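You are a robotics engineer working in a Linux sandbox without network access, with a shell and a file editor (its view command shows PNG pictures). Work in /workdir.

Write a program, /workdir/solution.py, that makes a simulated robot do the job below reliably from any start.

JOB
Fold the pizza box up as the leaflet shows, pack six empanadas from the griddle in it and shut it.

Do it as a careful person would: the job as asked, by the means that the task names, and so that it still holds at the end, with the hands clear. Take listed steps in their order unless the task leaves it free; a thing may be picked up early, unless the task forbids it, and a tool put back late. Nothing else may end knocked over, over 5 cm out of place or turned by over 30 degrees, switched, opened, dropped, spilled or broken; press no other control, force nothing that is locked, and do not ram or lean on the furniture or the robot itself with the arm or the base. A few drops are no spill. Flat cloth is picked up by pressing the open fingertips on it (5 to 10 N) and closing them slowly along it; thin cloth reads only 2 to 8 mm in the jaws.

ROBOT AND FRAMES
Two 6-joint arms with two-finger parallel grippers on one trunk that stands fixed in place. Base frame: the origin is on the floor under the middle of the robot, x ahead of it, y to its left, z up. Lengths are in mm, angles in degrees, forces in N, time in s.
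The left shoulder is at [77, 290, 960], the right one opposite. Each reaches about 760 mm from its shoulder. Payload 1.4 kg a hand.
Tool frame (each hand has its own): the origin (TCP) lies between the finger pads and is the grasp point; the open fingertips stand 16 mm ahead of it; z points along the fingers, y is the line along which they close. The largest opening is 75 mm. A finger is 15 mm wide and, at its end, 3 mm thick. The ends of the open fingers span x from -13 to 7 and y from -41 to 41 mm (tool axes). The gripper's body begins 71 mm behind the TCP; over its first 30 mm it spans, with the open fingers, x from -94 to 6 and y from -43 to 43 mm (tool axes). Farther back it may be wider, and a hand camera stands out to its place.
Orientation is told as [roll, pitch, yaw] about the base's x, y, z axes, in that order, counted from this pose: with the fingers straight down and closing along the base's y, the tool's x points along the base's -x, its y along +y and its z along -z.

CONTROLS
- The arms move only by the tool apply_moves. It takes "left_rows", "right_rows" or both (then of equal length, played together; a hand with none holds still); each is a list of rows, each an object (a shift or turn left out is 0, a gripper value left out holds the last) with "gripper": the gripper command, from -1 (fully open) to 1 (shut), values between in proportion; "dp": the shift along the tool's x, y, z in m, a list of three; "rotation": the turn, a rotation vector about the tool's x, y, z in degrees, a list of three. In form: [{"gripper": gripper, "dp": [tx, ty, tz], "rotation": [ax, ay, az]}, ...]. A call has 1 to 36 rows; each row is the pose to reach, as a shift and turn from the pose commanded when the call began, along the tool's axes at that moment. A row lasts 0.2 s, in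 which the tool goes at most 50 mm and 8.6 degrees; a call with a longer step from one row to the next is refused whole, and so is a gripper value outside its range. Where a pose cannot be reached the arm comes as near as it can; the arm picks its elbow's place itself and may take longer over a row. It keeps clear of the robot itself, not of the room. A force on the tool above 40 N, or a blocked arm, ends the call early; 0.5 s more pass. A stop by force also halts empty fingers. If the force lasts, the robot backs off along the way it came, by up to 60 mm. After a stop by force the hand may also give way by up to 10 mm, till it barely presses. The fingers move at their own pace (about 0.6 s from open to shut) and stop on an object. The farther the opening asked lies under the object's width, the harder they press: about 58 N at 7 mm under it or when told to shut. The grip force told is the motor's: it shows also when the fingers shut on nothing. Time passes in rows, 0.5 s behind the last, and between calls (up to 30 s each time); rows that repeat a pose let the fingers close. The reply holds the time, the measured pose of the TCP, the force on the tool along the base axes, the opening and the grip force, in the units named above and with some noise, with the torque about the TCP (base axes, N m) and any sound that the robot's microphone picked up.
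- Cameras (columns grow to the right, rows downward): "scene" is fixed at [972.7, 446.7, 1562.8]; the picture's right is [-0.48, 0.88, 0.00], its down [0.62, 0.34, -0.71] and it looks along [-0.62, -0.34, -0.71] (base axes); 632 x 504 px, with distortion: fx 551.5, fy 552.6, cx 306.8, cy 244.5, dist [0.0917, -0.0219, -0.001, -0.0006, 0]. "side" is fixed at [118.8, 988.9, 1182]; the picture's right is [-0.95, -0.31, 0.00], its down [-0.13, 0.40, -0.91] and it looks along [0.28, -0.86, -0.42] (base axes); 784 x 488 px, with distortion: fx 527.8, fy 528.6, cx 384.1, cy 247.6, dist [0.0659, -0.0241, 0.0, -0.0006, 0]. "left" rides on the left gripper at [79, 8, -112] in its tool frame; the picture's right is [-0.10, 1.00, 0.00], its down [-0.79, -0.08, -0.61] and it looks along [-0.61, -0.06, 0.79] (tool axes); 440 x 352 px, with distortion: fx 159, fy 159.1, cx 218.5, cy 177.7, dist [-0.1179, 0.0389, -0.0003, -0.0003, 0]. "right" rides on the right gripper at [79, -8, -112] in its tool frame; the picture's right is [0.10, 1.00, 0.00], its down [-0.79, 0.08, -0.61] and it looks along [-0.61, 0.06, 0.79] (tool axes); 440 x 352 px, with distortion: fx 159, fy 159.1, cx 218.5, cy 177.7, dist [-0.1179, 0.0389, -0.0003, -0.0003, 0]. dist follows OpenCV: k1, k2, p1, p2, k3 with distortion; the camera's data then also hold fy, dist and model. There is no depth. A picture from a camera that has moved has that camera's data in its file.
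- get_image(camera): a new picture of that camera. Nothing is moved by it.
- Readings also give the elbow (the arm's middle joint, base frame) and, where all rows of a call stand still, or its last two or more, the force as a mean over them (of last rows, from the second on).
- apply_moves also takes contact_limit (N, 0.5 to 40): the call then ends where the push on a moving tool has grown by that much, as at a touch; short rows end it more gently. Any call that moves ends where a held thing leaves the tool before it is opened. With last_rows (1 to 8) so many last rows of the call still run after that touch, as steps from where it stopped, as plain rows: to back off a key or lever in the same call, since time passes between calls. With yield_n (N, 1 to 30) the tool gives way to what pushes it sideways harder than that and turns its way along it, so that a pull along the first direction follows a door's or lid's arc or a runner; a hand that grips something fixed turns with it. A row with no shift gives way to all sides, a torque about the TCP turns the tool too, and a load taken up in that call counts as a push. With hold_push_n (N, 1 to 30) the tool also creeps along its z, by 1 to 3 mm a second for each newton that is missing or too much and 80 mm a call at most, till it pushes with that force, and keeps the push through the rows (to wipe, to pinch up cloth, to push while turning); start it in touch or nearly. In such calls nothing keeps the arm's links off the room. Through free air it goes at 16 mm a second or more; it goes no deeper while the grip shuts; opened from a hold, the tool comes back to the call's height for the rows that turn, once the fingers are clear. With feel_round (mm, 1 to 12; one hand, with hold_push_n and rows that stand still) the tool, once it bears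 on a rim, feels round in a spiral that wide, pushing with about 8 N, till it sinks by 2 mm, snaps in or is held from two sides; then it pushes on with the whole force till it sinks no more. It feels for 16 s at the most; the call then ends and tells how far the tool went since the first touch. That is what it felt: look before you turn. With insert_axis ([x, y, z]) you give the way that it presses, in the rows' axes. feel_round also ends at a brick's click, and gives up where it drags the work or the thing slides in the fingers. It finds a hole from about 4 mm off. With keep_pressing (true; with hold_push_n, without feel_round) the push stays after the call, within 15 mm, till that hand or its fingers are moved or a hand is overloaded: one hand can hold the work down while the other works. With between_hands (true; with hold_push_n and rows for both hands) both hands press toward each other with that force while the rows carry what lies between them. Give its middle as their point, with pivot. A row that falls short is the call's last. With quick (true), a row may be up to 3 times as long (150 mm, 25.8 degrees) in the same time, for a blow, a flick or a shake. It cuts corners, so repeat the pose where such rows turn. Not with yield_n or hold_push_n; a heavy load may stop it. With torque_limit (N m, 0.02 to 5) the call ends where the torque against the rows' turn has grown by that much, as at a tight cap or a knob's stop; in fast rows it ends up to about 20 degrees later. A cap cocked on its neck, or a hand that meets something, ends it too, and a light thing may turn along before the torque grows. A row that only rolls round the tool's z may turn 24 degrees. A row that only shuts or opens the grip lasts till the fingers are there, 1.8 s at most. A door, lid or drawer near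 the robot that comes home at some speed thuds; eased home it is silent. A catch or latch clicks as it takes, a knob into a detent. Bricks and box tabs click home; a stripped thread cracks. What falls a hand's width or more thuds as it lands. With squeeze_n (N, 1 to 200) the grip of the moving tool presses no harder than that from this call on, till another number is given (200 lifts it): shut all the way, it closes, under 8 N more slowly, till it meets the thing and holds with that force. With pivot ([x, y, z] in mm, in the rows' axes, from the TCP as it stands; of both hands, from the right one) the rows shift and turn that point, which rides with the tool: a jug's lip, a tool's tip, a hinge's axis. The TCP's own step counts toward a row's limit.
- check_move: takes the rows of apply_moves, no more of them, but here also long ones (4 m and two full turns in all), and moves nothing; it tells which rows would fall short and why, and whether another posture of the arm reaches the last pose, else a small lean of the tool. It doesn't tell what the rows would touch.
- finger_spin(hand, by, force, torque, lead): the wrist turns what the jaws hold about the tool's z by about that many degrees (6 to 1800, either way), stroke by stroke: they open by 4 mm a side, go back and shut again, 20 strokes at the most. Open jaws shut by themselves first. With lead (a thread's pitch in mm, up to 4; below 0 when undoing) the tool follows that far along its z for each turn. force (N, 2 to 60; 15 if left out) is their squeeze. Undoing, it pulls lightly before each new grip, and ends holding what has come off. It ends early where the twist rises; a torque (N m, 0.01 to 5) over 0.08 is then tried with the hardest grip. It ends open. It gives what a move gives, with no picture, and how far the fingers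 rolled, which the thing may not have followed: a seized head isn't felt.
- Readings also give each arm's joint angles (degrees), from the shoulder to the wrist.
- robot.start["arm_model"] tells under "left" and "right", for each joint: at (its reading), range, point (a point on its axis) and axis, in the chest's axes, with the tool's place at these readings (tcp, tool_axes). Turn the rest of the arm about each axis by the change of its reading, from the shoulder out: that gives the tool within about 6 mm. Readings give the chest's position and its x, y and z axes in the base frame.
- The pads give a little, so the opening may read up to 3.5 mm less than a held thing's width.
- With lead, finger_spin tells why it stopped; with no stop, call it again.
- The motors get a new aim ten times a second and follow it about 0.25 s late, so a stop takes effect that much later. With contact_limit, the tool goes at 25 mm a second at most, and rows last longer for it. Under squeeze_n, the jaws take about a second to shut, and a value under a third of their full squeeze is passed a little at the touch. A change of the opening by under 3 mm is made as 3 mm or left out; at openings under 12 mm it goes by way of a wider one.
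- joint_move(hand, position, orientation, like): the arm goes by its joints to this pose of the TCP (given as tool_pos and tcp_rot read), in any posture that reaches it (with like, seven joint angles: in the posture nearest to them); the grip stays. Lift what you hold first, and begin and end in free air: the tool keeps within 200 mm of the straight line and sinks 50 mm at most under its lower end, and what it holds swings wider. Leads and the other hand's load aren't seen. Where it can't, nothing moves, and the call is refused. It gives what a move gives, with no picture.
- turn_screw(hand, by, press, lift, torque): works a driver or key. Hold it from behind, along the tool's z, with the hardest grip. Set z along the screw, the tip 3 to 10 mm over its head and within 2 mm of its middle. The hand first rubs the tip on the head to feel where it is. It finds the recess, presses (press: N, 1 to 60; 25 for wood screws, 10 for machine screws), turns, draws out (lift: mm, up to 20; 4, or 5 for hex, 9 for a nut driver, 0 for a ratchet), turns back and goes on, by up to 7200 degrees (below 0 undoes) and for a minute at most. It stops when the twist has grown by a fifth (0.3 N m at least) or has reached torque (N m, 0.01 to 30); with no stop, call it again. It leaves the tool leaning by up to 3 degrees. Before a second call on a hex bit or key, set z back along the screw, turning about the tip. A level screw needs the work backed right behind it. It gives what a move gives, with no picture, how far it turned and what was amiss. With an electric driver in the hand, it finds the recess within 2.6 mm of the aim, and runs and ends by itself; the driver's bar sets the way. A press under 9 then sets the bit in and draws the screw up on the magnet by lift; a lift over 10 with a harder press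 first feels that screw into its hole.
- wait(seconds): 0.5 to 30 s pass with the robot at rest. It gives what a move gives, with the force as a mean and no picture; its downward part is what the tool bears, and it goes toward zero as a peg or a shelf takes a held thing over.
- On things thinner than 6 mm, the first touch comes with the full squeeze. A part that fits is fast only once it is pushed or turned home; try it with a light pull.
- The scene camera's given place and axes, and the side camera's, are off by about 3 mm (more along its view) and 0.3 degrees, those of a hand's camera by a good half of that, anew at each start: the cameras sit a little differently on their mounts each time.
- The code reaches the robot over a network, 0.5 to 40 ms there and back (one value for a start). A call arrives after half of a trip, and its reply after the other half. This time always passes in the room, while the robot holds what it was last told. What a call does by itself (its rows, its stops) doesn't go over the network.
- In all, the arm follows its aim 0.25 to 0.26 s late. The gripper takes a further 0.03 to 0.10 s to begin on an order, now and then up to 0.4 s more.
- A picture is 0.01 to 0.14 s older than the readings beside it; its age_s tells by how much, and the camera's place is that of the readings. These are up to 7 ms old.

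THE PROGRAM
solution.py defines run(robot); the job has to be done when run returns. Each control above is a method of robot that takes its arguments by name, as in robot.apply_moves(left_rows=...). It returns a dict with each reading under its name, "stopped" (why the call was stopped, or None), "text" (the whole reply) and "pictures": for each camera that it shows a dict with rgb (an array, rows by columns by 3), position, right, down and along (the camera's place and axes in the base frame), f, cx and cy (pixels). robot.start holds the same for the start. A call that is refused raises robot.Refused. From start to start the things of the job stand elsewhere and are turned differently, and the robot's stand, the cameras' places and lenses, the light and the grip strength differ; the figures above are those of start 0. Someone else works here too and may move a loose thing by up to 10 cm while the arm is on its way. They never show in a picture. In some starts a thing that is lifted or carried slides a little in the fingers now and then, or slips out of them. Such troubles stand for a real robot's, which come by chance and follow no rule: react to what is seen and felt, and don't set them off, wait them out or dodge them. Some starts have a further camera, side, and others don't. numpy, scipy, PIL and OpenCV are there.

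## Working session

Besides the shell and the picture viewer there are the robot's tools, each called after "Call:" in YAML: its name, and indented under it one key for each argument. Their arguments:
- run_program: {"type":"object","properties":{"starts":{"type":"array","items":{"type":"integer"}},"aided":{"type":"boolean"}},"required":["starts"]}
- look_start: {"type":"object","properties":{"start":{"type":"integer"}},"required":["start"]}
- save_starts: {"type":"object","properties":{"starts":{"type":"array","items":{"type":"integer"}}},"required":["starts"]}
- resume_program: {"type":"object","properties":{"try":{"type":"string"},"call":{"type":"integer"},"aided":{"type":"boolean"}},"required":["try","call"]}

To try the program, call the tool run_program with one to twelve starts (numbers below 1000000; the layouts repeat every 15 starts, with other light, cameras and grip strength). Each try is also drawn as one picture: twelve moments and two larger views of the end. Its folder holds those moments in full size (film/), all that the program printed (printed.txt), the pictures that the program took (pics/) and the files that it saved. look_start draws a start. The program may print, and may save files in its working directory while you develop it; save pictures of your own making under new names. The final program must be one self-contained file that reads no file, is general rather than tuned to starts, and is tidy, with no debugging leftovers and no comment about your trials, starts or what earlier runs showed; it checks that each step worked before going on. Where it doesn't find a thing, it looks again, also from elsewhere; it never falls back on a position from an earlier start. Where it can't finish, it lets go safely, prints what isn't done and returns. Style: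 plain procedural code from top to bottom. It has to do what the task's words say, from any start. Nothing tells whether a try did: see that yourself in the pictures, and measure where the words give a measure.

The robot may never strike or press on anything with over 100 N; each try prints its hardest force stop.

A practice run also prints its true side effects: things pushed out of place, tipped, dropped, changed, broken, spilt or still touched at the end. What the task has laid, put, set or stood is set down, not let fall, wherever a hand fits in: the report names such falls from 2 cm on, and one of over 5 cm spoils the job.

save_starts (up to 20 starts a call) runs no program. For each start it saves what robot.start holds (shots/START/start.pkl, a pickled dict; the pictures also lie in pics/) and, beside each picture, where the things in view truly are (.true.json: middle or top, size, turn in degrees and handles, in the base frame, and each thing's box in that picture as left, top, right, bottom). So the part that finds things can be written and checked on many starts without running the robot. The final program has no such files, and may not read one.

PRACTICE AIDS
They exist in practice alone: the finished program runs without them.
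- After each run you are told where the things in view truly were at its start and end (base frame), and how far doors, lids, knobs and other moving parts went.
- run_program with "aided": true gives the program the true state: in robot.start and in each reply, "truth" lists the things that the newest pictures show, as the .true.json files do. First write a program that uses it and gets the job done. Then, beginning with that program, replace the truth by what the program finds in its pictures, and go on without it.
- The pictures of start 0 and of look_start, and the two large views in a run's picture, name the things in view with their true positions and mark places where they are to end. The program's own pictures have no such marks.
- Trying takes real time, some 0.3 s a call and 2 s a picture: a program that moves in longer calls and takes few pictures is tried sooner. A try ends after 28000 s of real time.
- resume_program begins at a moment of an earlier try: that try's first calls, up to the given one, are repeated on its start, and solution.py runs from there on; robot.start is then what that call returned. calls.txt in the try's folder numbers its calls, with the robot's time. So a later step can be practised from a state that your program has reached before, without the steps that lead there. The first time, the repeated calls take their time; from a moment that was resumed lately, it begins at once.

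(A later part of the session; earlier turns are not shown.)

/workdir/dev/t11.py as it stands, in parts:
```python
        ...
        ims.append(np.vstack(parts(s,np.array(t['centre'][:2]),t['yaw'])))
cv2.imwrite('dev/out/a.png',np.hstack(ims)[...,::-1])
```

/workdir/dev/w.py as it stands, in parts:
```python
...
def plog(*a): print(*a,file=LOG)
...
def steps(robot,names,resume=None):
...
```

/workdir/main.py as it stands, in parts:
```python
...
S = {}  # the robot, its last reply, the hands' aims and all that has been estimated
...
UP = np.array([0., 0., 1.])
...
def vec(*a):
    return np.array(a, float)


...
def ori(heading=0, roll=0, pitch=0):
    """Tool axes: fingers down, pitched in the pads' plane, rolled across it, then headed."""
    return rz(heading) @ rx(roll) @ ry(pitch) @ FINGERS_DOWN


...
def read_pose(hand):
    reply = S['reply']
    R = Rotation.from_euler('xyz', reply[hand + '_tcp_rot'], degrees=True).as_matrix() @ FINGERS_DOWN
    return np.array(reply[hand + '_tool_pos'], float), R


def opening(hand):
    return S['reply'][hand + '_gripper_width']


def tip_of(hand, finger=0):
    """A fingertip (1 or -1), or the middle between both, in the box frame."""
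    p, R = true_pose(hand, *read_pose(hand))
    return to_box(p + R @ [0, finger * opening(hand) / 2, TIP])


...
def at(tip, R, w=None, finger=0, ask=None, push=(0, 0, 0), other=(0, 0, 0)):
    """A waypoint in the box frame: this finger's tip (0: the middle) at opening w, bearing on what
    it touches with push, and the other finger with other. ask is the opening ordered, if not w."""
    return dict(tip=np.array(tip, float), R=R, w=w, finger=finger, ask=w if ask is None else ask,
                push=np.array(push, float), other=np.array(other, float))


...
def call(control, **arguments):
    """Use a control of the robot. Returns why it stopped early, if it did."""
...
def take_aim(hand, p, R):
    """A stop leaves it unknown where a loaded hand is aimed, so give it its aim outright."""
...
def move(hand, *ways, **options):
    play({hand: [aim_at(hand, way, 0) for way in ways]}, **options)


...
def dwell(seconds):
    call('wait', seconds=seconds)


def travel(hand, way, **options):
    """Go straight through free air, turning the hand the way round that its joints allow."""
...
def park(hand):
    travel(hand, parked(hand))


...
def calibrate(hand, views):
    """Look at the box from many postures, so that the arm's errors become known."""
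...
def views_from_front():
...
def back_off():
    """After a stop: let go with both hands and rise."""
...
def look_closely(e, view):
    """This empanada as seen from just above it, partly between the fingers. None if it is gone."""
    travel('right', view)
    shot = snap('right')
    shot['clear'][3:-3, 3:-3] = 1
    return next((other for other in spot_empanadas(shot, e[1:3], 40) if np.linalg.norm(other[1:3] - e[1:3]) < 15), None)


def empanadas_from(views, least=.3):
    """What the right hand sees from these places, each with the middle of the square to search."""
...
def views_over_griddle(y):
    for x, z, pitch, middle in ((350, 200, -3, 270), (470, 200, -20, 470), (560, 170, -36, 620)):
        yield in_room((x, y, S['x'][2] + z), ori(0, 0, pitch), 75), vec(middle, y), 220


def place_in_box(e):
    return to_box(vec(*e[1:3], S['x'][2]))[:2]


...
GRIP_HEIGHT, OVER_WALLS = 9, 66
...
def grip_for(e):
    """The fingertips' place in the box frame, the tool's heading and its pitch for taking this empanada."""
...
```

```bash
cd /workdir && cat > dev/gy.py <<'EOF'
from w import *
import random
def g(w,**k):
    call('apply_moves',right_rows=[dict(gripper=1-w/37.5)],squeeze_n=7.9); return opening('right'),S['reply']['right_grasp_force']
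def trial(P,R,heading,pitch,w0,ask,tag):
    d=np.random.uniform(-1,1,3)*(2,2,1.5); dh=np.random.uniform(-3,3)
    try:
        g(55)
        move('right',*[at(P+d,ori(heading+dh,0,pitch),55)]*2)
        a=g(w0); t=S['reply']['clock']; b=g(ask); t=S['reply']['clock']-t; st=S['reply']['stopped']; dwell(.5)
        plog('RES',tag,w0,ask,'%.1f > %.1f/%.1f > %.1f/%.1f T%.1f'%(a[0],*b,opening('right'),S['reply']['right_grasp_force'],t),'STOP' if st else '')
    except Trouble as e: plog('!!',e); take_aim('right',*read_pose('right'))
def one(e,k):
    w=55
    P, heading, pitch = grip_for(e)
    travel('right', at(P + 100 * UP, ori(heading, 0, pitch), w), squeeze_n=7.9)
    trail = np.zeros(3)
    for height in (OVER_WALLS, 36):
        view = at(P + height * UP - trail, ori(heading, 0, pitch), w)
        e = look_closely(e, view)
        if e is None: return
        trail = tip_of('right') - view['tip']
        P, heading = vec(*place_in_box(e), GRIP_HEIGHT), heading + (e[3] - S['x'][3] - heading + 90) % 180 - 90
    R = ori(heading, 0, pitch)
    move('right', *[at(P + height * UP - trail, R, w) for height in (30, 20, 10, 4, 0)])
    for i in range(12):
        for w0,ask in ((52,41),(47,41)): trial(P-trail,R,heading,pitch,w0,ask,k)
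    for i in range(6): trial(P-trail,R,heading,pitch,47,40.2,k)
    for i in range(8): trial(P-trail,R,heading,pitch,52,42.3,k)
    g(55); move('right',at(P+100*UP,R,55))
def collect():
    park('left')
    calibrate('right', views_from_front())
    es=sorted(sorted(empanadas_from(views_over_griddle(-200)),key=lambda e:-e[0])[:6],key=lambda e:e[1])
    for k,e in enumerate(es):
        try: one(e,k)
        except Trouble as t: plog('!!',t); back_off()
def run(robot): steps(robot,['find_blank','survey',collect])
EOF
cat > solution.py <<'EOF'
import sys; sys.path.insert(0,'/workdir/dev')
from gy import *
EOF
python3 -c "import solution" && rm -f log.txt
```

```text
(no output)
```

Call:
run_program:
  starts: [5,6,8,2]
  aided: true

```text
start 5: the program ran to its end; ended at 1289 s after 1242 calls; force stops 0; side effects: wj empanada1 broken; wj empanada2 broken; wj empanada5 broken; picture: runs/115_start5/film.png
truly, at the start (base frame, mm): pizza box middle [398.0, 165.0, 741.0], turned -4.0 degrees; empanada middle [352.0, -120.0, 757.0], turned 154.0 degrees; pizza box inside top [398.0, 167.0, 743.0], turned -4.0 degrees; empanada middle [507.0, -276.0, 757.0], turned 160.0 degrees; empanada middle [446.0, -163.0, 757.0], turned 162.0 degrees; empanada middle [539.0, -205.0, 757.0], turned 151.0 degrees; empanada middle [413.0, -234.0, 757.0], turned 153.0 degrees; empanada middle [320.0, -191.0, 757.0], turned 161.0 degrees; pizza box left front ear middle [261.0, 48.0, 741.0], turned to -0.0 degrees (shut 90.0, open 0.0); pizza box front wall middle [388.0, 38.0, 741.0], turned to -0.0 degrees (shut 90.0, open 0.0); pizza box left side middle [271.0, 175.0, 741.0], turned to 0.0 degrees (shut 90.0, open 0.0); pizza box wall top middle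 [385.0, 9.0, 741.0], turned to -0.0 degrees (shut 90.0, open 0.0); pizza box inner wall middle [383.0, -19.0, 741.0], turned to -0.0 degrees (shut 90.0, open 0.0); griddle middle [430.0, -197.0, 745.0], turned 66.0 degrees; pizza box right front ear middle [514.0, 28.0, 741.0], turned to -0.0 degrees (shut 90.0, open 0.0); pizza box left back ear middle [281.0, 301.0, 741.0], turned to 0.0 degrees (shut 90.0, open 0.0)
truly, at the end (base frame, mm): pizza box middle [398.0, 165.0, 741.0], turned -4.0 degrees; empanada middle [352.0, -123.0, 757.0], turned 154.0 degrees; pizza box inside top [398.0, 167.0, 743.0], turned -4.0 degrees; empanada middle [507.0, -280.0, 757.0], turned 159.0 degrees; empanada middle [446.0, -166.0, 757.0], turned 161.0 degrees; empanada middle [539.0, -209.0, 757.0], turned 151.0 degrees; empanada middle [415.0, -238.0, 757.0], turned 152.0 degrees; empanada middle [319.0, -195.0, 757.0], turned 158.0 degrees; griddle middle [430.0, -202.0, 745.0], turned 65.0 degrees; pizza box left lid wing middle [300.0, 426.0, 741.0], turned to 0.0 degrees (shut 90.0, open 0.0); pizza box right front ear middle [514.0, 28.0, 741.0], turned to -0.0 degrees (shut 90.0, open 0.0); pizza box inner wall middle [383.0, -19.0, 741.0], turned to -0.0 degrees (shut 90.0, open 0.0); pizza box left back ear middle [281.0, 301.0, 741.0], turned to 0.0 degrees (shut 90.0, open 0.0); pizza box lid middle [417.0, 413.0, 741.0], turned to 0.0 degrees (shut 90.0, open 0.0); pizza box wall top middle [385.0, 9.0, 741.0], turned to -0.0 degrees (shut 90.0, open 0.0); pizza box lid flap middle [426.0, 531.0, 741.0], turned to 0.0 degrees (shut 90.0, open 0.0)
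truly, parts that move: pizza box left front ear turns from 90 (shut) to 0 (open) degrees: -0 at the start, -0 to -0 on the way, -0 at the end; pizza box front wall turns from 90 (shut) to 0 (open) degrees: -0 at the start, -0 to -0 on the way, -0 at the end; pizza box left side turns from 90 (shut) to 0 (open) degrees: 0 at the start, 0 to 0 on the way, 0 at the end; pizza box wall top turns from 90 (shut) to 0 (open) degrees: -0 at the start, -0 to -0 on the way, -0 at the end; pizza box inner wall turns from 90 (shut) to 0 (open) degrees: -0 at the start, -0 to -0 on the way, -0 at the end; pizza box right front ear turns from 90 (shut) to 0 (open) degrees: -0 at the start, -0 to -0 on the way, -0 at the end; pizza box left back ear turns from 90 (shut) to 0 (open) degrees: 0 at the start, 0 to 0 on the way, 0 at the end; pizza box right side turns from 90 (shut) to 0 (open) degrees: 0 at the start, 0 to 0 on the way, 0 at the end

start 6: the program ran to its end; ended at 1313 s after 1242 calls; force stops 0; side effects: wj empanada2 broken; wj empanada3 broken; picture: runs/115_start6/film.png
truly, at the start (base frame, mm): pizza box middle [408.0, 156.0, 741.0], turned 8.0 degrees; empanada middle [358.0, -203.0, 757.0], turned -6.0 degrees; pizza box inside top [408.0, 158.0, 743.0], turned 8.0 degrees; empanada middle [460.0, -205.0, 757.0], turned 5.0 degrees; empanada middle [359.0, -125.0, 757.0], turned 3.0 degrees; empanada middle [563.0, -207.0, 757.0], turned -3.0 degrees; empanada middle [462.0, -127.0, 757.0], turned -4.0 degrees; empanada middle [565.0, -129.0, 757.0], turned 4.0 degrees; pizza box left side middle [283.0, 138.0, 741.0], turned to 0.0 degrees (shut 90.0, open 0.0); pizza box left front ear middle [301.0, 12.0, 741.0], turned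 to -0.0 degrees (shut 90.0, open 0.0); pizza box front wall middle [427.0, 30.0, 741.0], turned to -0.0 degrees (shut 90.0, open 0.0); pizza box wall top middle [431.0, 2.0, 741.0], turned to -0.0 degrees (shut 90.0, open 0.0); pizza box inner wall middle [435.0, -27.0, 741.0], turned to 0.0 degrees (shut 90.0, open 0.0); pizza box left back ear middle [265.0, 263.0, 741.0], turned to 0.0 degrees (shut 90.0, open 0.0); pizza box back wall middle [390.0, 282.0, 741.0], turned to -0.0 degrees (shut 90.0, open 0.0); griddle middle [461.0, -168.0, 745.0], turned -91.0 degrees
truly, at the end (base frame, mm): pizza box middle [408.0, 156.0, 741.0], turned 8.0 degrees; empanada middle [364.0, -205.0, 757.0], turned -5.0 degrees; pizza box inside top [408.0, 158.0, 743.0], turned 8.0 degrees; empanada middle [466.0, -201.0, 757.0], turned 7.0 degrees; empanada middle [363.0, -121.0, 757.0], turned 5.0 degrees; empanada middle [571.0, -205.0, 757.0], turned 0.0 degrees; empanada middle [468.0, -129.0, 757.0], turned -2.0 degrees; empanada middle [571.0, -131.0, 757.0], turned 8.0 degrees; griddle middle [468.0, -167.0, 745.0], turned -89.0 degrees; pizza box inner wall middle [435.0, -27.0, 741.0], turned to 0.0 degrees (shut 90.0, open 0.0); pizza box right front ear middle [552.0, 48.0, 741.0], turned to -0.0 degrees (shut 90.0, open 0.0); pizza box wall top middle [431.0, 2.0, 741.0], turned to -0.0 degrees (shut 90.0, open 0.0); pizza box left lid wing middle [256.0, 390.0, 741.0], turned to 0.0 degrees (shut 90.0, open 0.0); pizza box front wall middle [427.0, 30.0, 741.0], turned to -0.0 degrees (shut 90.0, open 0.0); pizza box lid flap middle [356.0, 519.0, 741.0], turned to 0.0 degrees (shut 90.0, open 0.0); pizza box lid middle [373.0, 403.0, 741.0], turned to 0.0 degrees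 (shut 90.0, open 0.0)
truly, parts that move: pizza box left side turns from 90 (shut) to 0 (open) degrees: 0 at the start, 0 to 0 on the way, 0 at the end; pizza box left front ear turns from 90 (shut) to 0 (open) degrees: -0 at the start, -0 to -0 on the way, -0 at the end; pizza box front wall turns from 90 (shut) to 0 (open) degrees: -0 at the start, -0 to -0 on the way, -0 at the end; pizza box wall top turns from 90 (shut) to 0 (open) degrees: -0 at the start, -0 to -0 on the way, -0 at the end; pizza box inner wall turns from 90 (shut) to 0 (open) degrees: 0 at the start, 0 to 0 on the way, 0 at the end; pizza box left back ear turns from 90 (shut) to 0 (open) degrees: 0 at the start, 0 to 0 on the way, 0 at the end; pizza box back wall turns from 90 (shut) to 0 (open) degrees: -0 at the start, -0 to -0 on the way, -0 at the end; pizza box right side turns from 90 (shut) to 0 (open) degrees: 0 at the start, 0 to 0 on the way, 0 at the end

start 8: the program ran to its end; ended at 1286 s after 1242 calls; force stops 0; side effects: wj empanada1 broken; wj empanada3 broken; wj empanada4 broken; wj empanada6 broken; picture: runs/115_start8/film.png
truly, at the start (base frame, mm): pizza box middle [334.0, 128.0, 741.0], turned 19.0 degrees; empanada middle [449.0, -220.0, 757.0], turned 8.0 degrees; pizza box inside top [334.0, 129.0, 743.0], turned 19.0 degrees; empanada middle [550.0, -139.0, 757.0], turned 7.0 degrees; empanada middle [552.0, -217.0, 757.0], turned 0.0 degrees; empanada middle [344.0, -145.0, 757.0], turned 6.0 degrees; empanada middle [447.0, -142.0, 757.0], turned -1.0 degrees; empanada middle [346.0, -223.0, 757.0], turned -3.0 degrees; pizza box front wall middle [375.0, 7.0, 741.0], turned to -0.0 degrees (shut 90.0, open 0.0);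 pizza box left side middle [214.0, 87.0, 741.0], turned to 0.0 degrees (shut 90.0, open 0.0); pizza box wall top middle [384.0, -20.0, 741.0], turned to -0.0 degrees (shut 90.0, open 0.0); pizza box left front ear middle [255.0, -34.0, 741.0], turned to -0.0 degrees (shut 90.0, open 0.0); pizza box inner wall middle [393.0, -47.0, 741.0], turned to 0.0 degrees (shut 90.0, open 0.0); pizza box right side middle [455.0, 168.0, 741.0], turned to 0.0 degrees (shut 90.0, open 0.0); pizza box right front ear middle [495.0, 48.0, 741.0], turned to -0.0 degrees (shut 90.0, open 0.0); pizza box back wall middle [293.0, 248.0, 741.0], turned to -0.0 degrees (shut 90.0, open 0.0)
truly, at the end (base frame, mm): pizza box middle [334.0, 128.0, 742.0], turned 19.0 degrees; empanada middle [453.0, -226.0, 757.0], turned 6.0 degrees; pizza box inside top [334.0, 129.0, 743.0], turned 19.0 degrees; empanada middle [553.0, -139.0, 757.0], turned 9.0 degrees; empanada middle [556.0, -226.0, 757.0], turned 0.0 degrees; empanada middle [348.0, -150.0, 757.0], turned 8.0 degrees; empanada middle [450.0, -147.0, 757.0], turned 0.0 degrees; empanada middle [352.0, -225.0, 757.0], turned -7.0 degrees; griddle middle [453.0, -190.0, 745.0], turned -89.0 degrees; pizza box lid flap middle [217.0, 475.0, 741.0], turned to 0.0 degrees (shut 90.0, open 0.0); pizza box lid middle [254.0, 364.0, 741.0], turned to -0.0 degrees (shut 90.0, open 0.0); pizza box right lid wing middle [364.0, 405.0, 741.0], turned to 0.0 degrees (shut 90.0, open 0.0); pizza box inner wall middle [393.0, -47.0, 741.0], turned to 0.0 degrees (shut 90.0, open 0.0); pizza box wall top middle [384.0, -20.0, 741.0], turned to 0.0 degrees (shut 90.0, open 0.0); pizza box left lid wing middle [142.0, 330.0, 741.0], turned to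 -0.0 degrees (shut 90.0, open 0.0); pizza box right front ear middle [495.0, 48.0, 742.0], turned to -0.0 degrees (shut 90.0, open 0.0)
truly, parts that move: pizza box front wall turns from 90 (shut) to 0 (open) degrees: -0 at the start, -0 to -0 on the way, -0 at the end; pizza box left side turns from 90 (shut) to 0 (open) degrees: 0 at the start, 0 to 0 on the way, 0 at the end; pizza box wall top turns from 90 (shut) to 0 (open) degrees: -0 at the start, -0 to -0 on the way, 0 at the end; pizza box left front ear turns from 90 (shut) to 0 (open) degrees: -0 at the start, -0 to -0 on the way, -0 at the end; pizza box inner wall turns from 90 (shut) to 0 (open) degrees: 0 at the start, 0 to 0 on the way, 0 at the end; pizza box right side turns from 90 (shut) to 0 (open) degrees: 0 at the start, 0 to 0 on the way, 0 at the end; pizza box right front ear turns from 90 (shut) to 0 (open) degrees: -0 at the start, -0 to -0 on the way, -0 at the end; pizza box back wall turns from 90 (shut) to 0 (open) degrees: -0 at the start, -0 to -0 on the way, -0 at the end

start 2: the program ran to its end; ended at 1082 s after 1043 calls; force stops 0; side effects: wj empanada1 broken; wj empanada3 broken; wj empanada4 broken; wj empanada5 broken; wj empanada6 broken; picture: runs/115_start2/film.png
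truly, at the start (base frame, mm): pizza box middle [396.0, 88.0, 741.0], turned 26.0 degrees; empanada middle [447.0, -205.0, 757.0], turned 10.0 degrees; pizza box inside top [395.0, 90.0, 743.0], turned 26.0 degrees; empanada middle [454.0, -283.0, 757.0], turned 3.0 degrees; empanada middle [242.0, -224.0, 757.0], turned 9.0 degrees; empanada middle [345.0, -214.0, 757.0], turned 2.0 degrees; empanada middle [351.0, -292.0, 757.0], turned 11.0 degrees; empanada middle [249.0, -301.0, 757.0], turned 0.0 degrees; pizza box left side middle [282.0, 31.0, 741.0], turned to 0.0 degrees (shut 90.0, open 0.0); griddle middle [348.0, -255.0, 745.0], turned -85.0 degrees; pizza box left front ear middle [339.0, -83.0, 741.0], turned to -0.0 degrees (shut 90.0, open 0.0); pizza box left back ear middle [226.0, 145.0, 741.0], turned to 0.0 degrees (shut 90.0, open 0.0); pizza box front wall middle [453.0, -26.0, 741.0], turned to -0.0 degrees (shut 90.0, open 0.0); pizza box wall top middle [465.0, -52.0, 741.0], turned to -0.0 degrees (shut 90.0, open 0.0); pizza box back wall middle [339.0, 202.0, 741.0], turned to -0.0 degrees (shut 90.0, open 0.0); pizza box inner wall middle [478.0, -77.0, 741.0], turned to 0.0 degrees (shut 90.0, open 0.0)
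truly, at the end (base frame, mm): pizza box middle [396.0, 88.0, 741.0], turned 26.0 degrees; empanada middle [447.0, -201.0, 757.0], turned 12.0 degrees; pizza box inside top [395.0, 90.0, 743.0], turned 26.0 degrees; empanada middle [454.0, -282.0, 757.0], turned 4.0 degrees; empanada middle [243.0, -219.0, 757.0], turned 9.0 degrees; empanada middle [346.0, -216.0, 757.0], turned 4.0 degrees; empanada middle [353.0, -292.0, 757.0], turned 10.0 degrees; empanada middle [256.0, -272.0, 757.0], turned -2.0 degrees; griddle middle [350.0, -255.0, 745.0], turned -85.0 degrees; pizza box inner wall middle [478.0, -77.0, 741.0], turned to 0.0 degrees (shut 90.0, open 0.0); pizza box lid flap middle [232.0, 417.0, 741.0], turned to 0.0 degrees (shut 90.0, open 0.0); pizza box left front ear middle [339.0, -83.0, 741.0], turned to -0.0 degrees (shut 90.0, open 0.0); pizza box wall top middle [465.0, -52.0, 741.0], turned to -0.0 degrees (shut 90.0, open 0.0); pizza box lid middle [285.0, 311.0, 741.0], turned to 0.0 degrees (shut 90.0, open 0.0); pizza box front wall middle [453.0, -26.0, 741.0], turned to -0.0 degrees (shut 90.0, open 0.0); pizza box right lid wing middle [388.0, 367.0, 741.0], turned to 0.0 degrees (shut 90.0, open 0.0)
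truly, parts that move: pizza box left side turns from 90 (shut) to 0 (open) degrees: 0 at the start, 0 to 0 on the way, 0 at the end; pizza box left front ear turns from 90 (shut) to 0 (open) degrees: -0 at the start, -0 to -0 on the way, -0 at the end; pizza box left back ear turns from 90 (shut) to 0 (open) degrees: 0 at the start, 0 to 0 on the way, 0 at the end; pizza box front wall turns from 90 (shut) to 0 (open) degrees: -0 at the start, -0 to -0 on the way, -0 at the end; pizza box wall top turns from 90 (shut) to 0 (open) degrees: -0 at the start, -0 to -0 on the way, -0 at the end; pizza box back wall turns from 90 (shut) to 0 (open) degrees: -0 at the start, -0 to -0 on the way, -0 at the end; pizza box inner wall turns from 90 (shut) to 0 (open) degrees: 0 at the start, 0 to 0 on the way, 0 at the end; pizza box right side turns from 90 (shut) to 0 (open) degrees: 0 at the start, 0 to 0 on the way, 0 at the end
```

```bash
cd /workdir && cat > dev/gs.py <<'EOF'
import re,glob,sys,collections
run=sys.argv[1]
st=collections.defaultdict(list)
for f in sorted(glob.glob('/workdir/runs/%s*/log.txt'%run)):
    dent=set()
    for l in open(f):
        m=re.match(r'RES (\d) (\S+) (\S+) (\S+) > (\S+)/(\S+) > (\S+)/(\S+) T(\S+) ?(STOP)?',l)
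        if not m: continue
        k=m[1]; a,w1,f1,w2,f2,T=map(float,m.groups()[3:9])
        if k in dent: continue
        st[(m[2],m[3])].append((a,w1,f1,w2,f2,T,bool(m[10])))
        if max(f1,f2)>11: print(f.split('/')[-2],l.strip())
        if max(f1,f2)>14: dent.add(k)
import numpy as np
for k,v in st.items():
    v=np.array(v,float); print(k,len(v),'w',np.percentile(v[:,3],[0,5,50,95,100]).round(1),'F',np.percentile(v[:,4],[0,5,25,50,75,95,100]).round(1),'>14:',(v[:,[2,4]].max(1)>14).sum(),'stops',v[:,6].sum())
EOF
python3 dev/gs.py 115; grep RES runs/115_start2/log.txt | head -40 | cut -c5-
```

```text
115_start2 RES 5 47 41 48.0 > 38.4/37.8 > 40.9/0.1 T1.0
115_start5 RES 0 47 41 48.2 > 36.6/26.0 > 40.6/0.0 T0.9
115_start6 RES 2 47 40.2 46.9 > 40.5/11.3 > 39.6/7.1 T0.8
115_start6 RES 5 47 40.2 46.6 > 40.3/11.4 > 39.6/7.1 T0.8
115_start8 RES 1 47 40.2 46.2 > 40.3/12.9 > 39.2/8.3 T0.7
115_start8 RES 2 52 42.3 51.8 > 38.1/28.3 > 42.0/0.0 T1.0
('52', '41') 274 w [39.8 39.8 40.6 41.8 42.9] F [0.  0.  2.  3.4 4.4 5.3 6. ] >14: 0 stops 21.0
('47', '41') 274 w [39.8 39.8 40.6 42.1 42.6] F [0.  0.  0.4 3.5 4.3 5.3 6.5] >14: 2 stops 19.0
('47', '40.2') 126 w [38.9 39.2 40.  41.5 41.8] F [0.  0.  0.1 0.2 4.7 7.1 8.3] >14: 0 stops 14.0
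('52', '42.3') 162 w [40.5 41.2 42.5 44.  44. ] F [0.  0.  0.  0.1 0.6 1.7 4.2] >14: 1 stops 0.0
0 52 41 51.1 > 41.5/1.8 > 41.5/2.2 T1.1 
0 47 41 46.5 > 40.3/5.0 > 40.6/4.6 T0.8 
0 52 41 51.5 > 40.3/6.4 > 40.3/5.9 T1.1 
0 47 41 48.0 > 40.0/5.6 > 40.0/5.8 T0.9 
0 52 41 51.1 > 41.5/2.9 > 41.5/2.2 T1.2 
0 47 41 46.5 > 40.6/4.6 > 40.6/4.5 T1.1 
0 52 41 50.5 > 41.2/3.3 > 41.2/3.7 T1.3 STOP
0 47 41 48.0 > 40.6/0.4 > 40.6/0.2 T1.2 STOP
0 52 41 50.8 > 40.6/0.1 > 40.6/0.1 T1.1 
0 47 41 47.7 > 40.6/0.0 > 40.6/0.0 T1.0 
0 52 41 50.8 > 41.9/0.1 > 41.9/0.1 T1.1 
0 47 41 47.7 > 41.9/0.1 > 41.9/0.1 T0.9 
0 52 41 50.8 > 40.6/0.0 > 40.6/0.1 T1.1 
0 47 41 46.2 > 40.0/0.0 > 40.0/0.1 T0.8 
0 52 41 51.1 > 41.2/0.0 > 41.2/0.0 T1.2 
0 47 41 46.2 > 42.2/0.0 > 42.2/0.1 T0.9 
0 52 41 51.1 > 42.2/0.0 > 42.2/0.0 T1.1 
0 47 41 48.0 > 41.2/0.1 > 41.2/0.1 T0.9 
0 52 41 51.1 > 41.2/0.1 > 41.2/0.1 T1.2 
0 47 41 48.0 > 41.2/0.1 > 41.2/0.0 T1.3 
0 52 41 51.1 > 42.2/0.0 > 42.2/0.0 T1.1 
0 47 41 46.5 > 42.5/0.1 > 42.5/0.1 T0.8 
0 52 41 50.5 > 40.6/0.0 > 40.6/0.0 T1.1 
0 47 41 47.7 > 40.6/0.1 > 40.6/0.2 T0.7 
0 47 40.2 47.7 > 40.6/0.1 > 40.6/0.1 T0.9 
0 47 40.2 48.7 > 41.5/0.0 > 41.5/0.1 T1.1 
0 47 40.2 48.7 > 41.5/0.1 > 41.5/0.0 T1.1 
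0 47 40.2 47.7 > 40.6/0.1 > 40.6/0.1 T0.9 
0 47 40.2 47.7 > 41.5/0.1 > 41.5/0.1 T0.9 
0 47 40.2 47.7 > 40.6/0.1 > 40.6/0.1 T1.0 
0 52 42.3 50.5 > 43.7/0.0 > 43.7/0.0 T1.2 
0 52 42.3 50.5 > 43.7/0.1 > 43.7/0.1 T1.1 
0 52 42.3 51.5 > 41.5/0.0 > 41.5/0.2 T1.1 
0 52 42.3 51.5 > 41.5/0.1 > 41.5/0.0 T1.1 
0 52 42.3 50.5 > 43.7/0.1 > 43.7/0.1 T1.1 
0 52 42.3 51.5 > 41.5/0.0 > 41.5/0.1 T1.2 
0 52 42.3 50.5 > 43.7/0.0 > 43.7/0.0 T1.1 
0 52 42.3 51.5 > 41.5/0.0 > 41.5/0.1 T1.1 
2 52 41 50.5 > 41.2/3.2 > 41.2/2.7 T1.3 STOP
2 47 41 48.0 > 40.0/6.3 > 40.0/6.5 T1.0 STOP
```

```bash
cd /workdir && cat > dev/gs2.py <<'EOF'
import re,glob,sys,collections
run=sys.argv[1]
for f in sorted(glob.glob('/workdir/runs/%s*/log.txt'%run)):
    seq=collections.defaultdict(list)
    for l in open(f):
        m=re.match(r'RES (\d) (\S+) (\S+) (\S+) > (\S+)/(\S+) > (\S+)/(\S+) T(\S+) ?(STOP)?',l)
        if m: seq[m[1]].append(m)
    for k,v in seq.items():
        i=next((i for i,m in enumerate(v) if (float(m[7])<41.3 and float(m[8])<1.0) or float(m[6])>14),None)
        print(f.split('/')[-2],k,len(v),i,' | '.join(m[0][6:] for m in v[max(0,i-2):i+2]) if i is not None else '')
EOF
python3 dev/gs2.py 115; grep -h -A1 -B1 "left the tool" runs/115_start2/log.txt | head -20 | cut -c1-260
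```

```text
115_start2 0 38 7 47 41 46.5 > 40.6/4.6 > 40.6/4.5 T1.1  | 52 41 50.5 > 41.2/3.3 > 41.2/3.7 T1.3 STOP | 47 41 48.0 > 40.6/0.4 > 40.6/0.2 T1.2 STOP | 52 41 50.8 > 40.6/0.1 > 40.6/0.1 T1.1 
115_start2 2 38 24 52 41 51.1 > 40.3/5.3 > 40.3/5.2 T1.3  | 47 41 48.4 > 41.5/0.0 > 41.5/0.1 T1.6  | 47 40.2 46.5 > 39.4/0.1 > 39.4/0.0 T0.7  | 47 40.2 46.5 > 39.4/0.1 > 39.4/0.1 T0.7 
115_start2 3 38 14 52 41 52.1 > 40.3/4.9 > 40.3/5.4 T1.1  | 47 41 46.5 > 41.2/2.5 > 41.2/3.2 T1.7 STOP | 52 41 51.1 > 40.6/0.2 > 40.6/0.1 T1.3 STOP | 47 41 47.7 > 40.6/0.0 > 40.6/0.1 T0.7 
115_start2 4 38 13 47 41 46.2 > 40.3/4.1 > 40.3/4.3 T0.8  | 52 41 51.5 > 40.0/5.7 > 40.0/5.5 T1.2  | 47 41 48.0 > 40.6/0.2 > 40.6/0.2 T1.2 STOP | 52 41 51.5 > 41.5/0.0 > 41.5/0.0 T1.1 
115_start2 5 38 19 47 41 46.5 > 40.6/4.5 > 40.6/4.1 T0.7  | 52 41 50.5 > 40.3/6.2 > 40.0/5.9 T1.0  | 47 41 48.0 > 38.4/37.8 > 40.9/0.1 T1.0  | 52 41 50.8 > 41.9/0.0 > 41.9/0.0 T1.1 
115_start5 0 38 23 47 41 48.2 > 40.6/3.3 > 40.6/3.7 T0.9  | 52 41 50.6 > 41.1/2.5 > 41.1/1.8 T1.3 STOP | 47 41 48.2 > 36.6/26.0 > 40.6/0.0 T0.9  | 47 40.2 47.7 > 40.6/0.0 > 40.6/0.1 T0.9 
115_start5 1 38 None 
115_start5 2 38 None 
115_start5 3 38 None 
115_start5 4 38 12 52 41 52.2 > 40.3/4.0 > 40.3/4.0 T1.5  | 47 41 46.6 > 40.3/3.9 > 40.3/4.3 T1.1  | 52 41 52.5 > 40.6/0.1 > 40.6/0.2 T2.1 STOP | 47 41 47.7 > 40.6/0.1 > 40.6/0.0 T0.7 
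115_start5 5 38 12 52 41 51.4 > 41.4/0.0 > 41.4/0.0 T1.1  | 47 41 48.3 > 42.6/0.1 > 42.6/0.1 T1.1  | 52 41 52.5 > 40.8/0.0 > 40.8/0.0 T1.2  | 47 41 47.8 > 41.8/0.1 > 41.8/0.0 T0.9 
115_start6 0 38 18 52 41 51.0 > 41.4/0.3 > 41.4/0.1 T1.4  | 47 41 48.4 > 42.5/0.1 > 42.5/0.1 T1.1  | 52 41 52.4 > 40.3/0.0 > 40.3/0.1 T1.4  | 47 41 46.4 > 40.5/0.1 > 40.5/0.0 T0.8 
115_start6 1 38 None 
115_start6 2 38 None 
115_start6 3 38 24 52 41 51.0 > 41.6/0.1 > 41.6/0.0 T1.4 STOP | 47 41 48.4 > 42.5/0.0 > 42.5/0.0 T0.9  | 47 40.2 48.4 > 39.6/0.0 > 39.6/0.0 T0.9  | 47 40.2 48.4 > 41.6/0.0 > 41.6/0.0 T1.1 
115_start6 4 38 None 
115_start6 5 38 None 
115_start8 0 38 6 52 41 51.8 > 40.6/3.2 > 40.6/4.1 T1.1  | 47 41 47.6 > 40.0/4.3 > 40.0/3.9 T1.2  | 52 41 51.0 > 41.2/0.0 > 41.2/0.1 T1.8 STOP | 47 41 46.2 > 40.3/0.0 > 40.3/0.1 T0.7 
115_start8 1 38 None 
115_start8 2 38 31 47 40.2 47.9 > 39.8/7.6 > 39.5/6.6 T0.9  | 52 42.3 51.5 > 41.7/1.2 > 41.7/1.7 T1.2  | 52 42.3 51.8 > 38.1/28.3 > 42.0/0.0 T1.0  | 52 42.3 51.0 > 42.0/0.0 > 42.0/0.0 T1.1 
115_start8 3 38 7 47 41 46.2 > 40.6/3.0 > 40.6/3.1 T0.8  | 52 41 50.7 > 41.2/2.2 > 41.2/2.5 T1.3 STOP | 47 41 48.2 > 40.6/4.2 > 41.2/0.1 T1.2 STOP | 52 41 51.2 > 41.2/0.0 > 41.2/0.1 T1.1 
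115_start8 4 38 None 
115_start8 5 38 4 52 41 52.1 > 40.6/2.6 > 40.6/3.4 T1.1  | 47 41 48.7 > 40.0/4.7 > 40.0/4.5 T0.9  | 52 41 51.0 > 41.2/0.1 > 41.2/0.1 T1.8 STOP | 47 41 48.2 > 41.2/0.1 > 41.2/0.0 T0.9 
87 : r[-288,-230,10][-272,-182,9] F[-2,0,0] w50/0 
88 : r[-287,-225,10][-274,-186,10] F[-1,-1,0] w41/3  stopped in row 1 (right hand): the held thing left the tool; the commanded pose is now the measured one
89 : 
--
92 : r[-287,-231,9][-273,-184,9] F[0,-1,0] w48/0 
93 : r[-285,-227,9][-274,-188,9] F[0,-2,0] w41/0  stopped in row 1 (right hand): the held thing left the tool; the commanded pose is now the measured one
94 : 
--
260 : r[-193,-273,8][-174,-226,8] F[-2,-3,0] w50/0 
261 : r[-191,-269,8][-176,-230,8] F[-1,-4,0] w41/3  stopped in row 1 (right hand): the held thing left the tool; the commanded pose is now the measured one
262 : 
--
265 : r[-193,-270,8][-174,-226,8] F[2,-3,-3] w48/0 
266 : r[-192,-266,8][-175,-230,8] F[1,-3,-3] w40/6  stopped in row 1 (right hand): the held thing left the tool; the commanded pose is now the measured one
267 : 
--
275 : r[-197,-270,8][-176,-227,8] F[1,-2,-2] w48/0 
276 : r[-194,-267,8][-176,-231,8] F[0,-1,-2] w41/3  stopped in row 1 (right hand): the held thing left the tool; the commanded pose is now the measured one
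277 : 
--
```

```bash
cd /workdir && cat > dev/gs3.py <<'EOF'
import re,glob,sys,collections
import numpy as np, matplotlib; matplotlib.use('Agg'); import matplotlib.pyplot as plt
run=sys.argv[1]; rows=[]
for f in sorted(glob.glob('/workdir/runs/%s*/log.txt'%run)):
    seq=collections.defaultdict(list)
    for l in open(f):
        m=re.match(r'RES (\d) (\S+) (\S+) (\S+) > (\S+)/(\S+) > (\S+)/(\S+) T(\S+) ?(STOP)?',l)
        if m: seq[m[1]].append(m)
    for k,v in seq.items():
        i=next((i for i,m in enumerate(v) if (float(m[7])<41.3 and float(m[8])<1.0) or float(m[6])>14),99)
        for j,m in enumerate(v): rows.append([float(x) for x in m.groups()[1:9]]+[bool(m[10]),0 if j<i else 1 if j==i else 2])
r=np.array(rows,float)
fig,ax=plt.subplots(3,4,figsize=(17,11))
for c,(w0,ask) in enumerate(((52,41),(47,41),(47,40.2),(52,42.3))):
    s=r[(r[:,0]==w0)&(r[:,1]==ask)]; j=lambda x:x+np.random.uniform(-.07,.07,len(x))
    for sel,col in (((s[:,9]==0)&(s[:,8]==0),'g'),((s[:,9]==0)&(s[:,8]==1),'orange'),(s[:,9]==1,'r'),(s[:,9]==2,'.7')):
        t=s[sel]; ax[0,c].plot(j(t[:,5]),t[:,6],'.',color=col); ax[1,c].plot(j(t[:,2]),j(t[:,5]),'.',color=col); ax[2,c].plot(j(t[:,5]),t[:,7]+np.random.uniform(-.03,.03,len(t)),'.',color=col)
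    ax[0,c].set_title('%s->%s force vs final'%(w0,ask)); ax[1,c].set_title('final vs start'); ax[2,c].set_title('T vs final')
plt.tight_layout(); plt.savefig('dev/out/a.png',dpi=80)
EOF
python3 dev/gs3.py 115
```

```text
Traceback (most recent call last):
  File "/workdir/dev/gs3.py", line 2, in <module>
    import numpy as np, matplotlib; matplotlib.use('Agg'); import matplotlib.pyplot as plt
    ^^^^^^^^^^^^^^^^^^^^^^^^^^^^^^
ModuleNotFoundError: No module named 'matplotlib'
```

```bash
cd /workdir && cat > dev/gs3.py <<'EOF'
import re,glob,sys,collections
import numpy as np
run=sys.argv[1]; rows=[]
for f in sorted(glob.glob('/workdir/runs/%s*/log.txt'%run)):
    seq=collections.defaultdict(list)
    for l in open(f):
        m=re.match(r'RES (\d) (\S+) (\S+) (\S+) > (\S+)/(\S+) > (\S+)/(\S+) T(\S+) ?(STOP)?',l)
        if m: seq[m[1]].append(m)
    for k,v in seq.items():
        i=next((i for i,m in enumerate(v) if (float(m[7])<41.3 and float(m[8])<1.0) or float(m[6])>14),99)
        for j,m in enumerate(v): rows.append([float(x) for x in m.groups()[1:9]]+[bool(m[10]),0 if j<i else 1 if j==i else 2])
r=np.array(rows,float)
for (w0,ask) in sorted(set(map(tuple,r[:,:2]))):
    s=r[(r[:,0]==w0)&(r[:,1]==ask)]; print('=====',w0,ask)
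    for name,sel in (('ok',(s[:,9]==0)&(s[:,8]==0)),('stop',(s[:,9]==0)&(s[:,8]==1)),('event',s[:,9]==1),('dented',s[:,9]==2)):
        t=s[sel]; print(name,len(t))
        for b in sorted(set(np.round(t[:,5]*2)/2)):
            u=t[np.round(t[:,5]*2)/2==b]; print('   w %.1f n%3d F %.1f..%.1f T %.1f %.1f %.1f  start %s'%(b,len(u),u[:,6].min(),u[:,6].max(),*np.percentile(u[:,7],[0,50,100]),dict(sorted(collections.Counter((np.round(u[:,2]*2)/2).tolist()).items()))))
EOF
python3 dev/gs3.py 115
```

```text
===== 47.0 40.2
ok 46
   w 39.0 n  1 F 8.3..8.3 T 0.7 0.7 0.7  start {46.0: 1}
   w 39.5 n 12 F 6.2..7.6 T 0.7 0.9 1.1  start {46.5: 5, 47.0: 2, 47.5: 1, 48.0: 4}
   w 40.0 n 15 F 4.2..6.0 T 0.9 1.3 1.4  start {46.0: 2, 47.5: 3, 48.0: 3, 48.5: 6, 49.0: 1}
   w 40.5 n 18 F 2.6..5.0 T 0.7 0.9 1.3  start {46.0: 8, 46.5: 1, 47.5: 1, 48.0: 2, 48.5: 3, 49.0: 3}
stop 14
   w 39.0 n  2 F 7.1..7.6 T 1.1 1.1 1.1  start {46.0: 1, 47.5: 1}
   w 39.5 n  5 F 6.1..7.9 T 1.2 1.2 1.3  start {46.0: 1, 46.5: 2, 47.5: 1, 48.0: 1}
   w 40.0 n  2 F 4.0..4.9 T 1.2 1.2 1.2  start {47.5: 1, 48.0: 1}
   w 40.5 n  5 F 3.5..4.7 T 1.2 1.2 1.3  start {46.0: 2, 48.0: 3}
event 2
   w 39.5 n  2 F 0.0..0.0 T 0.7 0.8 0.9  start {46.5: 1, 48.5: 1}
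dented 76
   w 39.0 n 11 F 0.0..0.2 T 0.7 0.9 1.6  start {46.0: 5, 47.5: 1, 48.0: 5}
   w 39.5 n 13 F 0.0..0.6 T 0.7 0.9 1.2  start {46.0: 2, 46.5: 2, 48.0: 2, 48.5: 7}
   w 40.0 n 10 F 0.0..0.3 T 0.7 0.7 1.1  start {46.0: 8, 48.5: 2}
   w 40.5 n 17 F 0.0..0.4 T 0.7 0.9 1.1  start {46.0: 4, 46.5: 4, 47.5: 9}
   w 41.0 n  8 F 0.0..0.1 T 0.9 0.9 1.1  start {48.0: 6, 48.5: 2}
   w 41.5 n 16 F 0.0..0.1 T 0.9 1.1 1.2  start {47.5: 5, 48.5: 11}
   w 42.0 n  1 F 0.1..0.1 T 1.0 1.0 1.0  start {47.5: 1}
===== 47.0 41.0
ok 193
   w 40.0 n 50 F 3.6..6.0 T 0.7 0.9 1.4  start {46.0: 3, 47.0: 3, 47.5: 7, 48.0: 17, 48.5: 17, 49.0: 3}
   w 40.5 n109 F 2.6..5.1 T 0.7 0.9 1.4  start {46.0: 49, 46.5: 13, 47.0: 4, 48.0: 20, 48.5: 22, 49.0: 1}
   w 41.0 n 18 F 1.6..3.3 T 0.7 0.9 1.0  start {46.0: 9, 46.5: 3, 47.5: 1, 48.0: 5}
   w 41.5 n 11 F 0.1..2.5 T 0.7 0.9 1.6  start {46.0: 2, 46.5: 1, 48.0: 7, 48.5: 1}
   w 42.5 n  5 F 0.0..0.1 T 0.9 1.1 1.1  start {46.5: 1, 48.5: 4}
stop 16
   w 40.0 n  9 F 5.1..6.5 T 1.0 1.1 1.5  start {47.0: 1, 48.0: 6, 48.5: 2}
   w 41.0 n  6 F 2.5..3.2 T 1.0 1.2 1.7  start {46.5: 2, 47.5: 4}
   w 41.5 n  1 F 0.0..0.0 T 1.3 1.3 1.3  start {48.0: 1}
event 5
   w 40.5 n  3 F 0.0..0.2 T 0.9 1.2 1.2  start {48.0: 3}
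   w 41.0 n  2 F 0.1..0.1 T 1.0 1.1 1.2  start {48.0: 2}
dented 62
   w 40.0 n  7 F 0.0..0.7 T 0.7 0.8 1.4  start {46.0: 4, 48.5: 1, 49.0: 2}
   w 40.5 n 14 F 0.0..0.3 T 0.7 0.9 1.2  start {46.0: 3, 46.5: 3, 47.5: 8}
   w 41.0 n 13 F 0.0..0.1 T 0.9 0.9 1.3  start {48.0: 13}
   w 41.5 n  8 F 0.0..0.4 T 0.7 0.9 1.0  start {47.5: 2, 48.5: 6}
   w 42.0 n 14 F 0.0..0.6 T 0.7 0.9 1.0  start {46.0: 6, 47.5: 3, 48.0: 4, 48.5: 1}
   w 42.5 n  6 F 0.0..0.5 T 0.7 0.8 1.1  start {46.0: 3, 46.5: 1, 48.0: 1, 48.5: 1}
===== 52.0 41.0
ok 197
   w 40.0 n 56 F 3.5..6.0 T 0.9 1.1 1.6  start {50.5: 7, 51.0: 9, 51.5: 26, 52.0: 12, 52.5: 2}
   w 40.5 n 99 F 2.6..5.9 T 0.9 1.3 1.9  start {51.0: 15, 51.5: 23, 52.0: 44, 52.5: 16, 53.0: 1}
   w 41.0 n 23 F 1.8..3.7 T 1.1 1.1 1.3  start {50.5: 3, 51.0: 4, 51.5: 1, 52.0: 6, 52.5: 9}
   w 41.5 n 19 F 0.0..3.2 T 1.1 1.1 1.4  start {51.0: 14, 51.5: 2, 52.5: 2, 53.0: 1}
stop 17
   w 40.0 n  2 F 5.4..6.0 T 1.2 1.2 1.3  start {51.0: 1, 51.5: 1}
   w 41.0 n 14 F 1.8..3.7 T 1.3 1.4 2.0  start {50.5: 10, 51.0: 1, 52.0: 2, 52.5: 1}
   w 41.5 n  1 F 0.0..0.0 T 1.4 1.4 1.4  start {51.0: 1}
event 6
   w 40.5 n  3 F 0.1..0.2 T 1.3 1.4 2.1  start {51.0: 1, 52.5: 2}
   w 41.0 n  3 F 0.0..0.1 T 1.2 1.8 1.8  start {51.0: 2, 52.5: 1}
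dented 56
   w 40.0 n  4 F 0.0..0.1 T 1.1 1.1 1.7  start {51.5: 1, 52.0: 3}
   w 40.5 n 11 F 0.0..0.2 T 1.1 1.1 1.3  start {50.5: 6, 51.0: 2, 52.0: 1, 52.5: 2}
   w 41.0 n 13 F 0.0..0.1 T 1.1 1.1 1.2  start {51.0: 13}
   w 41.5 n  9 F 0.0..0.3 T 0.9 1.1 1.1  start {50.5: 2, 51.5: 6, 52.0: 1}
   w 42.0 n 13 F 0.0..0.1 T 1.1 1.1 1.3  start {50.5: 2, 51.0: 5, 51.5: 1, 52.0: 5}
   w 42.5 n  5 F 0.0..0.1 T 1.1 1.3 1.4  start {51.0: 2, 51.5: 1, 52.0: 1, 52.5: 1}
   w 43.0 n  1 F 0.6..0.6 T 1.3 1.3 1.3  start {52.0: 1}
===== 52.0 42.3
ok 73
   w 40.5 n  3 F 3.4..4.2 T 0.9 0.9 1.1  start {51.5: 1, 52.0: 2}
   w 41.5 n  5 F 1.0..2.6 T 0.9 1.1 1.2  start {50.5: 1, 51.0: 1, 51.5: 3}
   w 42.0 n 25 F 0.6..2.1 T 1.1 1.1 1.2  start {50.5: 1, 51.0: 1, 51.5: 10, 52.0: 13}
   w 42.5 n 13 F 0.0..1.3 T 0.9 1.1 1.2  start {51.5: 6, 52.0: 2, 52.5: 5}
   w 43.0 n  5 F 0.1..0.3 T 0.9 1.0 1.1  start {51.5: 3, 52.0: 2}
   w 43.5 n 10 F 0.0..0.5 T 0.9 1.1 1.2  start {50.5: 4, 51.5: 1, 52.0: 3, 52.5: 2}
   w 44.0 n 12 F 0.0..0.8 T 1.1 1.1 1.2  start {51.0: 11, 52.0: 1}
stop 0
event 1
   w 42.0 n  1 F 0.0..0.0 T 1.0 1.0 1.0  start {52.0: 1}
dented 110
   w 41.0 n  8 F 0.0..0.1 T 1.1 1.5 1.8  start {51.0: 8}
   w 41.5 n 16 F 0.0..0.2 T 1.1 1.1 1.7  start {50.5: 1, 51.0: 3, 51.5: 11, 52.0: 1}
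   w 42.0 n 26 F 0.0..0.4 T 0.9 1.1 1.2  start {50.5: 3, 51.0: 12, 52.0: 9, 52.5: 2}
   w 42.5 n  9 F 0.0..0.1 T 0.9 1.0 1.3  start {51.0: 5, 51.5: 2, 52.5: 2}
   w 43.0 n 14 F 0.0..0.6 T 0.9 1.0 1.2  start {51.5: 3, 52.0: 11}
   w 43.5 n 27 F 0.0..0.2 T 1.0 1.1 1.2  start {50.5: 12, 51.0: 8, 52.0: 3, 52.5: 4}
   w 44.0 n 10 F 0.0..0.1 T 1.1 1.1 1.2  start {51.0: 9, 52.5: 1}
```

```bash
cd /workdir
python3 - <<'EOF'
s=open('/workdir/dev/gy.py').read()
s=s.replace("""        g(55)
        move('right',*[at(P+d,ori(heading+dh,0,pitch),55)]*2)
        a=g(w0);""","""        g(56)
        move('right',*[at(P+d,ori(heading+dh,0,pitch),56)]*2)
        g(47); a=g(w0);""")
s=s.replace("""'STOP' if st else '')
""","""'STOP' if st else '')
        return opening('right')<41.2 and S['reply']['right_grasp_force']<1
""")
i=s.index("    for i in range(12):"); j=s.index("    g(55); move('right',at(P+100")
s=s[:i]+"""    for i,(w0,ask) in enumerate([(52,41),(52,41),(52,40.2)]*18):
        if trial(P-trail,R,heading,pitch,w0,ask,k): break
"""+s[j:]
open('/workdir/dev/gy.py','w').write(s)
EOF
python3 -c "import solution" && rm -f log.txt
```

```text
(no output)
```

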